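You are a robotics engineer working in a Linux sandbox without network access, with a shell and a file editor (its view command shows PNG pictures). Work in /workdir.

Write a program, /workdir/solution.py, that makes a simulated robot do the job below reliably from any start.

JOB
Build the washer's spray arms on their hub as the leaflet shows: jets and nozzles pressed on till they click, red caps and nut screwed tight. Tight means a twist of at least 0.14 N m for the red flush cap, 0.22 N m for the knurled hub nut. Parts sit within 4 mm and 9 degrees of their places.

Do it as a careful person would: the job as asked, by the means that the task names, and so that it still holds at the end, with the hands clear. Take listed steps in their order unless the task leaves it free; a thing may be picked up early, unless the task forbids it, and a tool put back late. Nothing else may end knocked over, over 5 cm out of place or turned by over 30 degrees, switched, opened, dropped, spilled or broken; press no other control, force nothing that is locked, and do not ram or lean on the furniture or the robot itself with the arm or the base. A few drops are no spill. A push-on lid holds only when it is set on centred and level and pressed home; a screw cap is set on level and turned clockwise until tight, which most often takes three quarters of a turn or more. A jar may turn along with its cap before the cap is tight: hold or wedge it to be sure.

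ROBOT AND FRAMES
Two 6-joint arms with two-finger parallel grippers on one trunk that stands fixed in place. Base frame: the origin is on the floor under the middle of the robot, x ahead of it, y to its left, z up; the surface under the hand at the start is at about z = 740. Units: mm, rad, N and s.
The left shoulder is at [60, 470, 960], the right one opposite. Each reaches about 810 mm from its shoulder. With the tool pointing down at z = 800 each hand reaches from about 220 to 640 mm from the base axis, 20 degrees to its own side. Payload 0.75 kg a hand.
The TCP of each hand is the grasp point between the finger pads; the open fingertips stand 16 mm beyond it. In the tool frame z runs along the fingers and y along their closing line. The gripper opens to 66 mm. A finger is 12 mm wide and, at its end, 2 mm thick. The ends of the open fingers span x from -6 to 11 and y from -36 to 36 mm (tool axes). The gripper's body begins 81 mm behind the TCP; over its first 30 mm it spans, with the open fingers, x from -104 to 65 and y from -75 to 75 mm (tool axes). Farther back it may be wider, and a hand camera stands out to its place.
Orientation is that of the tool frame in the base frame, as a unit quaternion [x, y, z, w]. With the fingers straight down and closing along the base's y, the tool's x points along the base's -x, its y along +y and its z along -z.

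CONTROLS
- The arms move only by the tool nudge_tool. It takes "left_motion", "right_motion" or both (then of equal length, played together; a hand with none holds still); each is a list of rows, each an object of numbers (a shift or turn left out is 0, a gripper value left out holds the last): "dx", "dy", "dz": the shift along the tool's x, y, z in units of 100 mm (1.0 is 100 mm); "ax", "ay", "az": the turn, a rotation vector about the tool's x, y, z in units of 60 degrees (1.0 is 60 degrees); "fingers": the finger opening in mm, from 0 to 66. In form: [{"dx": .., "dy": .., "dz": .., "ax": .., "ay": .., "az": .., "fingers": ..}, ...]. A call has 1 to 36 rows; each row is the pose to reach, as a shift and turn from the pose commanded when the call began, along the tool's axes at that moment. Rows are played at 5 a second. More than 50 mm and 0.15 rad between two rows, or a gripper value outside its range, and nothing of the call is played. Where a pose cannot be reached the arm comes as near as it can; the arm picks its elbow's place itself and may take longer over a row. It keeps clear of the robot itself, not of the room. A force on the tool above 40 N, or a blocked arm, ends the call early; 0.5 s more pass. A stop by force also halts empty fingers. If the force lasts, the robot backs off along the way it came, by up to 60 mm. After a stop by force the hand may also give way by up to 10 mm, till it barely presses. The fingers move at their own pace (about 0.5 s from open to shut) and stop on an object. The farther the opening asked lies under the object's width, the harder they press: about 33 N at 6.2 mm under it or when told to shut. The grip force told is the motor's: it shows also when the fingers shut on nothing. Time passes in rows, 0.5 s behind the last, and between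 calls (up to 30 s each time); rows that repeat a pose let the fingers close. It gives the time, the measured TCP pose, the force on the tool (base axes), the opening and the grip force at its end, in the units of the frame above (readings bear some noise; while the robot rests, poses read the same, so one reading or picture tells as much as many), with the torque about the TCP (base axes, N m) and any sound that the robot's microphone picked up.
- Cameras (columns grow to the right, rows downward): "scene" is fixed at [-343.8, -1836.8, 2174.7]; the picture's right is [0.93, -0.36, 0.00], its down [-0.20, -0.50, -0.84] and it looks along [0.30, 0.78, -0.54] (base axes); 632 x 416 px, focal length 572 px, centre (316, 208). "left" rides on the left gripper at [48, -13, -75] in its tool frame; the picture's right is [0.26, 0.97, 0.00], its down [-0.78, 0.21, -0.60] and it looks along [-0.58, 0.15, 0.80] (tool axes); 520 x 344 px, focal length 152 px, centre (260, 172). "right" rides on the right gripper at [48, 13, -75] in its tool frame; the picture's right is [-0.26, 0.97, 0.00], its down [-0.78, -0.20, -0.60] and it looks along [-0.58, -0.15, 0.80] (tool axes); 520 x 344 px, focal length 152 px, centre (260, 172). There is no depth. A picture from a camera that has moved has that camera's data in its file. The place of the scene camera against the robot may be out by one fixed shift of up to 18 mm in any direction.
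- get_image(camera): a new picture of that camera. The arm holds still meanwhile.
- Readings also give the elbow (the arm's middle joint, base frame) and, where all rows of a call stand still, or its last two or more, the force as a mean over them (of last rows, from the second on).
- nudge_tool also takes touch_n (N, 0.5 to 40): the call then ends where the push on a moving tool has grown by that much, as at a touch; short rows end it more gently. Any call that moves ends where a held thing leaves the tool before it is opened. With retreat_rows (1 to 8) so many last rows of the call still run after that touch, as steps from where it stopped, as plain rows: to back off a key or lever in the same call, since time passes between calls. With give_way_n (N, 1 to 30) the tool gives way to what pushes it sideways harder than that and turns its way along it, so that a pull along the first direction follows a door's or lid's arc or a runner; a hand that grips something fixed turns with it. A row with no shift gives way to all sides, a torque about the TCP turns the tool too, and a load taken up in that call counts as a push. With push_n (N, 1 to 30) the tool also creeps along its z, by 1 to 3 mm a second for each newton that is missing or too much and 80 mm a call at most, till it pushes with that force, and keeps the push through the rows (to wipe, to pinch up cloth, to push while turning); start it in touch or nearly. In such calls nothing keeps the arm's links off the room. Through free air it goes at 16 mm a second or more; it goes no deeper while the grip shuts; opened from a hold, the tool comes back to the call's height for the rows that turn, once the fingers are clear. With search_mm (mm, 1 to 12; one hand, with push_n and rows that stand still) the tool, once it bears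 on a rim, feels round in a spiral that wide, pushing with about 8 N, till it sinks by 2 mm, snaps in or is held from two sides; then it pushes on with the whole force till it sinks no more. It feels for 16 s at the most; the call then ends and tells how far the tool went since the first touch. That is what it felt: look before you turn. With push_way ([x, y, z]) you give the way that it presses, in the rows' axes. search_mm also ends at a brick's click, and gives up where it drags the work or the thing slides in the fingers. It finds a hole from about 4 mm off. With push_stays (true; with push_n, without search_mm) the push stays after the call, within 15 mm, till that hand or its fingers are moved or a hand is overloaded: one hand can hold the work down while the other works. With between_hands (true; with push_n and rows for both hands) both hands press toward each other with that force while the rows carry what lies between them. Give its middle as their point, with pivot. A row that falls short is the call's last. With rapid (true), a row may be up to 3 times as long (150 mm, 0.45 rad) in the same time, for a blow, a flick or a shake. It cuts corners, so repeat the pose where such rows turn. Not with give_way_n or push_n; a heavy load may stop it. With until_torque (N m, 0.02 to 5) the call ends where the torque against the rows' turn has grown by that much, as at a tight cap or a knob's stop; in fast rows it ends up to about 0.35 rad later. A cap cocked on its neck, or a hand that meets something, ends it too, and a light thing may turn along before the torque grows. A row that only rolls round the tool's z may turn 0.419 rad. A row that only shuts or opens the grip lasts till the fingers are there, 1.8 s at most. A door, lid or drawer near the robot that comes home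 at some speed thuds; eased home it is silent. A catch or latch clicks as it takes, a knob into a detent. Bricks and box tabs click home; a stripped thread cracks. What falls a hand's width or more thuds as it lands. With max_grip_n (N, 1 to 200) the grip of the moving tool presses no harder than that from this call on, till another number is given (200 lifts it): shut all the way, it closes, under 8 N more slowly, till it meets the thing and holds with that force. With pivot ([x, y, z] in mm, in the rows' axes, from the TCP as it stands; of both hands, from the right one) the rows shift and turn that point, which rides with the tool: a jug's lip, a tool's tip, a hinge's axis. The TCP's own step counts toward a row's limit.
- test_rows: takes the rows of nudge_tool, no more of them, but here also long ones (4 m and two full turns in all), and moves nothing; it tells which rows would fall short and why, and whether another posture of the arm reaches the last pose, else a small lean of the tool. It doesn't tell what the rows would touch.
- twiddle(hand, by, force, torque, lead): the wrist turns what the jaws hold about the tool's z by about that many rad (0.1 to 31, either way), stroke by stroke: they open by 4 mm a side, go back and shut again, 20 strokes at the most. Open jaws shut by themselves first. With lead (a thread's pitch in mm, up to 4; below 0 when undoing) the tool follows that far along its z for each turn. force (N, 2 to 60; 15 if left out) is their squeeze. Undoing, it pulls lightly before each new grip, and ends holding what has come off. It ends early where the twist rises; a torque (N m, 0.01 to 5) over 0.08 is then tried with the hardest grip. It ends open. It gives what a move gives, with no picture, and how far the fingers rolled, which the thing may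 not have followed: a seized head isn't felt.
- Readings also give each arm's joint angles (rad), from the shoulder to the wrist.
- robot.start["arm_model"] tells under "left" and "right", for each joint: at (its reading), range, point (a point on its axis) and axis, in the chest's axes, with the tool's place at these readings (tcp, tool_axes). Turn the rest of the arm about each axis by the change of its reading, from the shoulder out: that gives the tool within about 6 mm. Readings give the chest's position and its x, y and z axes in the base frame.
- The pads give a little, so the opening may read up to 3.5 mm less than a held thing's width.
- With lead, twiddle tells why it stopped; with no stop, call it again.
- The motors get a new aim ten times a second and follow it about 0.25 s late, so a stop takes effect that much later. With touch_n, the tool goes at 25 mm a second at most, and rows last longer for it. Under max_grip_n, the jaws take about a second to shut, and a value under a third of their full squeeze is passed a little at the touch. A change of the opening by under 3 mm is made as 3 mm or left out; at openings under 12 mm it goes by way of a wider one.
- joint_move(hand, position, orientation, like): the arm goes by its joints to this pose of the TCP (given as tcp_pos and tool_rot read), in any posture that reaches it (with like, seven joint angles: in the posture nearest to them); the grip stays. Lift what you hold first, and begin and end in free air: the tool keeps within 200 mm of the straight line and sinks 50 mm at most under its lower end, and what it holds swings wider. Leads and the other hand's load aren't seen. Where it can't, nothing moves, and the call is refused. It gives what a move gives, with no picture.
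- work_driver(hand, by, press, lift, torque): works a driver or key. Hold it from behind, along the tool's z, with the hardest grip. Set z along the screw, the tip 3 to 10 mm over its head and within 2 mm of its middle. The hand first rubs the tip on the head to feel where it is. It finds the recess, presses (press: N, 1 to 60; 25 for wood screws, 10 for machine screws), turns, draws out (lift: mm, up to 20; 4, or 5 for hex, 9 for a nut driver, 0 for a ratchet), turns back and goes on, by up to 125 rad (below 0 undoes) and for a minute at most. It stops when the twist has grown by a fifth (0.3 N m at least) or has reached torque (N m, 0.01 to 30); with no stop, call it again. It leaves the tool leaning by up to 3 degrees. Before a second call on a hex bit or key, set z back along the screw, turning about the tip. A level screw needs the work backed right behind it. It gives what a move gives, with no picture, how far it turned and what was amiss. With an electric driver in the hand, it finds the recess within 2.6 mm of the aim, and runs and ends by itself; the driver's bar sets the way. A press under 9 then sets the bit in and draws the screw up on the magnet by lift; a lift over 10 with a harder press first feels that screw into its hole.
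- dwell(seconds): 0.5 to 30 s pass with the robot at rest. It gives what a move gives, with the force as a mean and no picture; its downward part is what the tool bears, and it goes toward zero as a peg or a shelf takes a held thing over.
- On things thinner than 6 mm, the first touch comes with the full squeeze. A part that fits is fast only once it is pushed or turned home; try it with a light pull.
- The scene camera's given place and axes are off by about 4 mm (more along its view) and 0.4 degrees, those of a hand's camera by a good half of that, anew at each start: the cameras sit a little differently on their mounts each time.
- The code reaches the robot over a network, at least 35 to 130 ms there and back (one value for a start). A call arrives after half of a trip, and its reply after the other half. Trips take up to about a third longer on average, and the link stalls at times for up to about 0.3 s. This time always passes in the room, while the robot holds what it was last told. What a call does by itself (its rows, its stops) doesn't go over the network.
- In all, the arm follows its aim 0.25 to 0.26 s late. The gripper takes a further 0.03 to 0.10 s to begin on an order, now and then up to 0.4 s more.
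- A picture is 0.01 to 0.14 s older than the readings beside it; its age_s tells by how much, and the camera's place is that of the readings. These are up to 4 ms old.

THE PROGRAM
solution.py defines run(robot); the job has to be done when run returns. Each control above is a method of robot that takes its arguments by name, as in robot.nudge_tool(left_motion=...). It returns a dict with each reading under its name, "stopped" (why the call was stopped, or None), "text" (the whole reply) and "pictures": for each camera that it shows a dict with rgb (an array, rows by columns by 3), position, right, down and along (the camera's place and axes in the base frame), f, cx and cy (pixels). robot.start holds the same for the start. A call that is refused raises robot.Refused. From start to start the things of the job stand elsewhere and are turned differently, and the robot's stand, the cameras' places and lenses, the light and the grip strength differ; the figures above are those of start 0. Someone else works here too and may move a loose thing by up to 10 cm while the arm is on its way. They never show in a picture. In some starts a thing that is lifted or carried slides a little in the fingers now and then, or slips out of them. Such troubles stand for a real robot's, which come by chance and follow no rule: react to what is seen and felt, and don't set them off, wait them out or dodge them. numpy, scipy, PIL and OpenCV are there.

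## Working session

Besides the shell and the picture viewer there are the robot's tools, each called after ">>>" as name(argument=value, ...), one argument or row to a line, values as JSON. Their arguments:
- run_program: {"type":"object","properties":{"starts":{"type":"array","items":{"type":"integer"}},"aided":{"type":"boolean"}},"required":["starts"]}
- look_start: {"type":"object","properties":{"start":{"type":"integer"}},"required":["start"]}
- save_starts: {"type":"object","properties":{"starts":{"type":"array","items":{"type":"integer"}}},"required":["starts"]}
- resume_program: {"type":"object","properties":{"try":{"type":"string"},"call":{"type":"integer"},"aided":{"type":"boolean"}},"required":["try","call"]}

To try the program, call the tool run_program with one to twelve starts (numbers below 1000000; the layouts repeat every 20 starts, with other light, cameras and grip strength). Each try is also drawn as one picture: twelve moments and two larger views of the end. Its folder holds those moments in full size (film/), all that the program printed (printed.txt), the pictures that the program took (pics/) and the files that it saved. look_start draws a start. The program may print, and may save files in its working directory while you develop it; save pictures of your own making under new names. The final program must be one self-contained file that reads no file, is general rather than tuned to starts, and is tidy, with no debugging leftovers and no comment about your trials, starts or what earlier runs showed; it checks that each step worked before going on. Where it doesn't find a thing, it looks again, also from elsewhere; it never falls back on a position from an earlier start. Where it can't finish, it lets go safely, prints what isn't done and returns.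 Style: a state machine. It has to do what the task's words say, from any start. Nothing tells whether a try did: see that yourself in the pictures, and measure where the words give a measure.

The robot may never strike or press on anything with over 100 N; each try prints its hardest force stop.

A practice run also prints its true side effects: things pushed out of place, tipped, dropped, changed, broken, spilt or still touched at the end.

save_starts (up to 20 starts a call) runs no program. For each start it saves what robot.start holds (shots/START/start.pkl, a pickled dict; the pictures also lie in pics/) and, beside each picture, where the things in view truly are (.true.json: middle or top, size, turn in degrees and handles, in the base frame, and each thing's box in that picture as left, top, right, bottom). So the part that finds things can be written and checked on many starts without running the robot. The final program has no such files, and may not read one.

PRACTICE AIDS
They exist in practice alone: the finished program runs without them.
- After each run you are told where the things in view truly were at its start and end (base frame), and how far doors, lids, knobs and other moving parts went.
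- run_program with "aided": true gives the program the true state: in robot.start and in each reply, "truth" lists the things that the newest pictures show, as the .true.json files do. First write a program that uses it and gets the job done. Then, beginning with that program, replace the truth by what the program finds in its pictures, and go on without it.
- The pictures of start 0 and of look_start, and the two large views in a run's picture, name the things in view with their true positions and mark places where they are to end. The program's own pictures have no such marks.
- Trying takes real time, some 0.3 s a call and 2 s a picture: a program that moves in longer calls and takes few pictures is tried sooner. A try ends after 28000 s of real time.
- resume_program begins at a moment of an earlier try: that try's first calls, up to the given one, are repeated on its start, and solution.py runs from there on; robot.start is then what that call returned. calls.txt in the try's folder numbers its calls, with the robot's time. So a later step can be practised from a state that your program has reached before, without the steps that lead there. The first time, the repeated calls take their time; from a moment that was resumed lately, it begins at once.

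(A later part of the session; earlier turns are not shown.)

View /workdir/v/a.png

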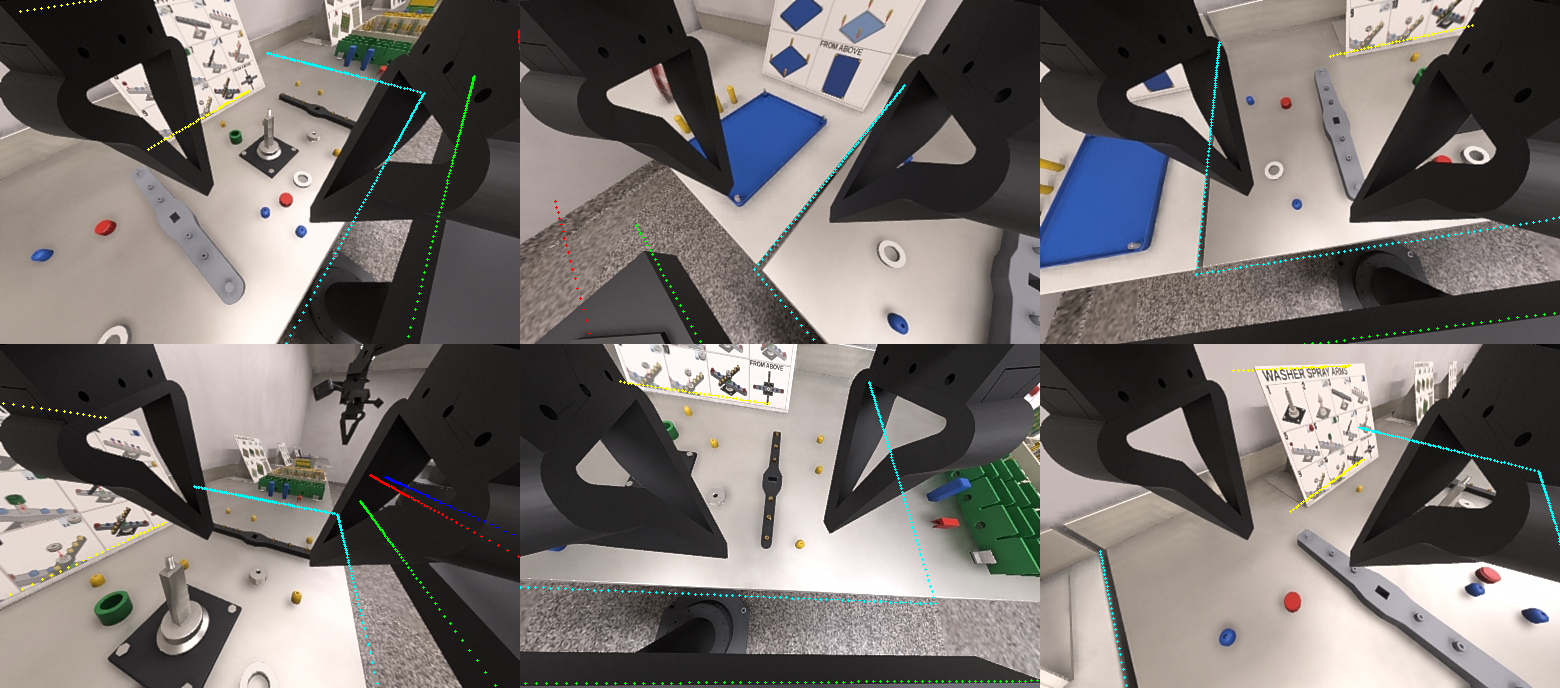

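View /workdir/v/b.png

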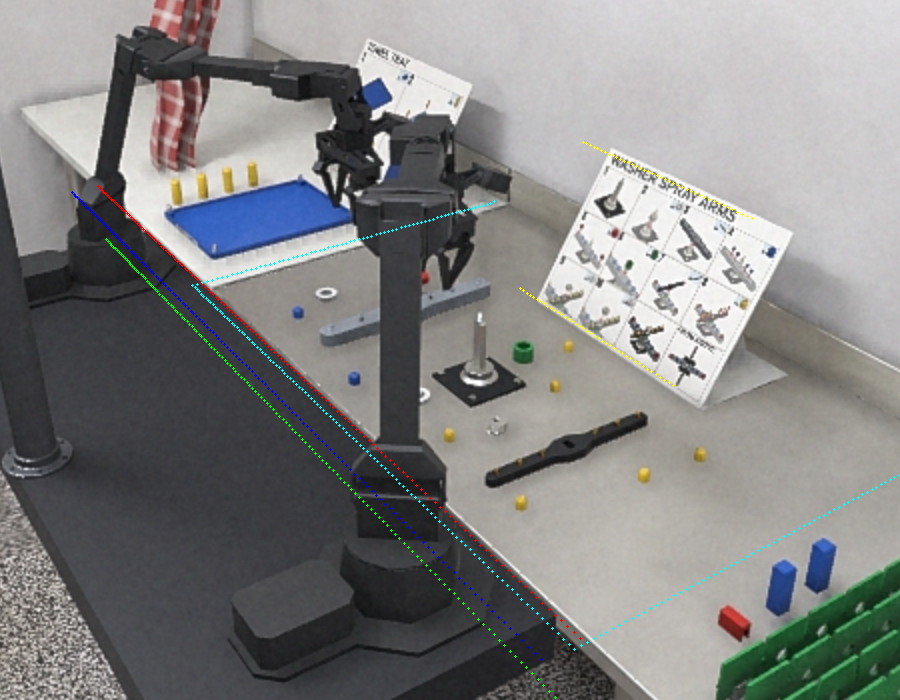

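```bash
cd /workdir && cut -c1-170 runs/018_start0/printed.txt | head -48; echo; cut -c1-200 runs/013_start0/printed.txt | head -24; echo; cut -c1-200 runs/014_start0/printed.txt | head -12; echo; cut -c1-190 runs/020_start0/printed.txt | tail -12; cat old/e10.py
```

```text
picked [ 1.15  1.12 -0.68] [0.   0.12 0.67] 14.5 32.7
([470.0, 100.0, 841.0], -180.0, 0) [602. 100.] ([602.0, 101.0, 876.0], -141.0, 1) [602.05 100.75 869.86]
856 [602.94  99.45 859.25] [-1.4  0.6  1.7]
850 [600.93  99.34 848.83] [-1.5  1.1  1.2]
846 [601.17  99.18 847.15] [-2.2  1.9  3.1]
3 [601.03  99.78 844.09] [-7.2  4.2  4.1] 14.5
3 [601.12  99.51 842.98] [-8.1  5.4  5.9] 14.5
3 [601.18  99.89 840.86] [-8.1  7.3  5.2] 14.5
3 [601.28  99.87 840.1 ] [-8.9  5.6  6.3] 14.5
7 [601.05  99.69 837.72] [-3.2  3.2  8.4] 14.5
  SOUND press {'heard': 'snap'}
11 [600.69  99.91 832.97] [ 0.7 -1.6  9.1] 14.5
([601.0, 100.0, 839.0], -142.0, 4) ([470.0, 100.0, 843.0], 180.0, 7)
([600.0, 102.0, 853.0], -140.0, 1) ([470.0, 100.0, 841.0], -179.0, 0)
picked [-0.06  1.34  0.02] [0.18 0.2  0.29] 14.9 33.2
([470.0, 100.0, 841.0], -179.0, 0) [379.01  98.41] ([378.0, 102.0, 879.0], 48.0, 1) [378.71 100.41 870.79]
856 [378.46  97.7  857.09] [ 0.5 -1.1  1.7]
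850 [380.18  98.86 850.15] [ 0.1 -1.7  2.6]
846 [379.82  98.44 847.45] [-0.9  0.7  4.5]
3 [380.22  98.33 845.15] [-0.6  0.6  4.9] 14.7
3 [380.64  97.9  844.69] [-2.6 -0.4  6.1] 14.7
3 [380.64  97.92 844.49] [-2.8  2.1  6.9] 14.6
3 [380.83  97.45 844.37] [-3.2  1.1  6.6] 14.7
7 [380.81  98.36 843.58] [-1.1 -0.2  6.5] 14.7
11 [380.09  98.71 840.45] [ 0.1 -4.7  8.5] 14.6
  SOUND press {'heard': 'snap'}
15 [379.75  99.52 834.92] [-1.5 -4.2  9. ] 14.5
([379.0, 100.0, 844.0], 57.0, 6) ([470.0, 100.0, 842.0], -180.0, 7)
([380.0, 100.0, 853.0], 57.0, 0) ([470.0, 100.0, 841.0], 180.0, 0)
picked [ 0.4  -0.77  0.62] [-0.17 -0.08  0.19] 14.7 32.6
([470.0, 100.0, 841.0], 180.0, 0) [520. 100.] ([520.0, 100.0, 876.0], 171.0, 0) [520.04 100.26 869.18]
856 [519.38  99.74 855.72] [ 0.5 -0.4  2.2]
850 [519.51  98.49 852.47] [ 1.8 -0.6  3.5]
846 [519.95  98.27 851.98] [0.4 0.6 5.4]
3 [520.9   99.82 851.47] [1.2 0.9 3.3] 14.7
3 [520.9   99.91 851.37] [0.3 0.8 4.6] 14.7
3 [520.99  99.92 850.98] [-1.2  1.5  5.8] 14.7
3 [520.98  99.83 850.68] [-0.6 -0.5  5.2] 14.7
7 [520.89 100.51 850.15] [-2.5  1.   6.2] 14.7
11 [520.71 100.58 848.45] [ 2.7 -1.6 10.1] 14.7
  SOUND press {'heard': 'snap'}
15 [520.8  100.92 843.59] [ 3.9 -2.8 11.8] 14.7
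([521.0, 100.0, 851.0], 172.0, 0) ([470.0, 100.0, 842.0], -180.0, 5)
([520.0, 100.0, 854.0], 172.0, 3) ([470.0, 100.0, 841.0], 180.0, 0)

picked [-0.16 -1.47  0.08] [-0.4   0.18  0.51] 26.6 33.0
([470.0, 252.0, 838.0], -49.0, 1) [470.11 251.98 830.53]
818 [470.1  250.53 818.09] [ 0.9 -1.3  2.2]
812 [470.32 252.79 812.62] [ 0.9 -0.7  1.5]
809 [470.59 252.33 809.15] [ 0.1 -0.1  2.4]
806 [470.4  253.07 806.03] [1.2 1.  3.8]
803 [471.06 253.38 804.72] [1.  1.  4.7]
([471.0, 253.0, 813.0], -50.0, 1)
0 ['-0.08/-4', '-0.05/-6', '-0.10/-9'] [470.04 253.69 801.5 ] [ 7.9 -3.2  0. ] 26.6 ([470.0, 254.0, 810.0], -141.0, 3)
1 ['-0.10/-2', '-0.13/-7', '-0.13/-4'] [468.58 252.48 802.5 ] [ 6.3 -5.1  0.3] 26.5 ([468.0, 254.0, 814.0], 129.0, 1)
2 ['-0.03/-4', '-0.08/-2', '-0.06/-2'] [466.56 253.44 800.79] [ 5.  -2.3  0.1] 26.5 ([466.0, 253.0, 812.0], 38.0, 1)
3 ['-0.14/-8', '-0.06/-3', '-0.14/-13'] [464.82 252.45 800.98] [ 4.1 -3.   0.6] 26.4 ([464.0, 253.0, 813.0], -52.0, 1)
4 ['-0.11/-5', '-0.04/-5', '-0.05/-2'] [463.83 253.48 799.66] [ 7.4 -3.4 -1.4] 26.4 ([464.0, 253.0, 811.0], -142.0, 1)
5 ['-0.16/-3', '-0.11/-8', '-0.12/-14'] [461.86 251.67 800.25] [ 5.8 -4.9  0.4] 26.3 ([461.0, 253.0, 812.0], 127.0, 1)
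6 ['-0.15/-7', '-0.07/-7', '-0.09/-5'] [461.01 253.76 798.83] [ 7.6 -2.9  0.3] 26.3 ([461.0, 253.0, 811.0], 36.0, 1)
7 ['-0.08/-7', '-0.11/-8', '-0.05/-8'] [460.71 253.93 799.43] [ 6.5 -3.2 -0.5] 26.3 ([461.0, 253.0, 812.0], -54.0, 1)
8 ['-0.10/-4', '-0.05/2', '-0.15/-14'] [460.43 253.46 799.75] [ 5.5 -3.3 -0.4] 26.3 ([461.0, 253.0, 812.0], -144.0, 0)
([462.0, 253.0, 812.0], -145.0, 0)

0 ['-0.15/-5', '-0.12/-4', '-0.06/-14'] [462.64 253.38 798.03] [ 5.1 -2.6  2.1] 26.1 ([462.0, 253.0, 807.0], 125.0, 2)
1 ['-0.12/-12', '-0.05/-7', '-0.10/-5'] [462.45 255.96 796.79] [0.6 0.9 6.8] 26.1 ([463.0, 254.0, 805.0], 33.0, 2)
2 ['-0.13/-7', '-0.21/-15', '-0.06/-1'] [465.05 257.22 804.41] [0.4 0.7 0.5] 25.5 ([466.0, 253.0, 812.0], -48.0, 0)
STOP turn stopped in row 7 (left hand): the held thing left the tool; the commanded pose is now the measured one
3 ['-0.05/-9', '0.05/0', '-0.15/-14'] [466.33 269.27 794.68] [-10.8  11.7  11.9] 0.0 ([604.0, 432.0, 748.0], -29.0, 0)
4 ['-0.05/3', '-0.05/-4', '-0.02/-1'] [596.52 431.09 764.7 ] [-6.7  0.2  1.2] 0.0 ([604.0, 432.0, 748.0], -29.0, 0)
time_s: 351.6
left_tcp_pos: [597.7, 430.4, 785.1]
left_tool_rot: [0.614, 0.789, -0.012, -0.026]
left_force: [-9.3, 1.1, 0.8]
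left_mean force: [-10.17, 0.58, 1.24]
left_wrist_torque: [0.07, -0.07, 0.06]

15 0.10/-0.00/-2 [469.98 100.35 855.64] 5.6 35.1 ([470.0, 100.0, 863.0], 141.0, 0) 61.0
16 0.16/-0.02/3 [469.81 100.36 853.64] 5.8 35.0 ([470.0, 100.0, 863.0], 80.0, 0) 61.0
17 0.10/0.03/10 0.07/0.11/10 0.14/0.07/2 0.15/0.01/6 [470.52 100.75 854.27] 4.6 35.0 ([470.0, 100.0, 863.0], 20.0, 0) 60.0
18 0.11/0.05/8 0.05/0.07/2 0.16/0.04/4 0.16/-0.01/-3 [469.87 100.31 854.13] 4.3 35.0 ([470.0, 100.0, 863.0], -41.0, 0) 61.0
19 0.13/0.03/14 0.04/0.08/18 0.13/0.12/-2 0.11/0.06/3 [470.32 100.45 853.85] 5.0 34.7 ([470.0, 100.0, 863.0], -104.0, 0) 63.0
20 0.13/0.03/6 0.08/0.05/3 0.08/0.11/-4 0.17/-0.04/-2 [469.97 100.47 853.34] 5.0 34.5 ([470.0, 100.0, 862.0], -167.0, 0) 63.0
21 0.10/0.13/7 0.09/0.08/1 0.45/-0.18/8 0.36/-0.22/5 [470.62 100.39 852.59] 4.8 35.1 ([470.0, 100.0, 862.0], 141.0, 0) 52.0
22 0.15/-0.04/10 0.18/-0.02/10 0.29/-0.11/5 0.45/-0.30/6 [470.02 100.4  850.99] 5.1 34.5 ([470.0, 100.0, 862.0], 103.0, 0) 38.0
23 0.28/-0.10/21 0.47/-0.26/16 0.26/-0.04/9 0.56/-0.29/9 [470.79 100.77 851.12] 3.7 34.3 ([470.0, 100.0, 862.0], 102.0, 0) 1.0
24 0.26/-0.13/15 0.25/-0.11/15 0.28/-0.06/13 0.21/-0.03/6 [468.52  99.76 850.8 ] 5.0 34.3 ([470.0, 100.0, 862.0], 97.0, 0) 5.0
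([470.0, 100.0, 862.0], 97.0, 0)
HUB=np.array([470.,100.])
def main(robot):
    L=Hand(robot,'left'); L.sync(); L.tilt=0
    c=np.array([462,253.]); mid=L.azimuth(c); half=rad(45)
    p,R=grasp_pose(c,804,mid+half,0,4); p[:2]=c
    L.b=R.T@(np.r_[c,804]-p)
    L.travel(p+UP*25,R,z=880,f=44,hold=1); L.settle(); L.line(p,step=5,hold=1); L.settle(); L.fingers(0,4)
    for k,F in enumerate((8,8,8,12,12)):
        z=base_of(L)[2]
        if k:
            L.follow([L.pose()],learn=False); L.fingers(40,2); z=804; ys=np.linspace(mid-half,mid+half,9)[1:]
            L.follow([hold_pose(L,[*c,z],y) for y in ys],hold=1); L.settle(1.2,2); L.fingers(0,3)
        out=[]
        for part in np.split(np.linspace(mid+half,mid-half,13)[1:],3):
            rep=L.follow([hold_pose(L,[*c,min(z,base_of(L)[2])],y) for y in part],force=[np.array([0,0,-F])]*4,hold=1,learn=False,tag='turn')
            out.append('%.2f/%.0f'%(L.T@L.pose()[1][:,2],1e3*(L.cmd[5]-L.q[5])))
        b=base_of(L); t=truth(L.pic('c%d'%k),'cap',c); print(k,out,b,L.F,L.open,t); c=np.array(t[0][:2])
    L.follow([L.pose()],learn=False)
    rep=robot.twiddle(hand='left',by=9,force=25,torque=0.25,lead=1.5); L.read(rep); print(rep['text'][:300],'...',rep['text'][-500:]); L.guess(); L.goal=L.pose()
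    L.line(L.goal[0]+UP*40,step=20); print(truth(L.pic('cap_on'),'cap',c))
```

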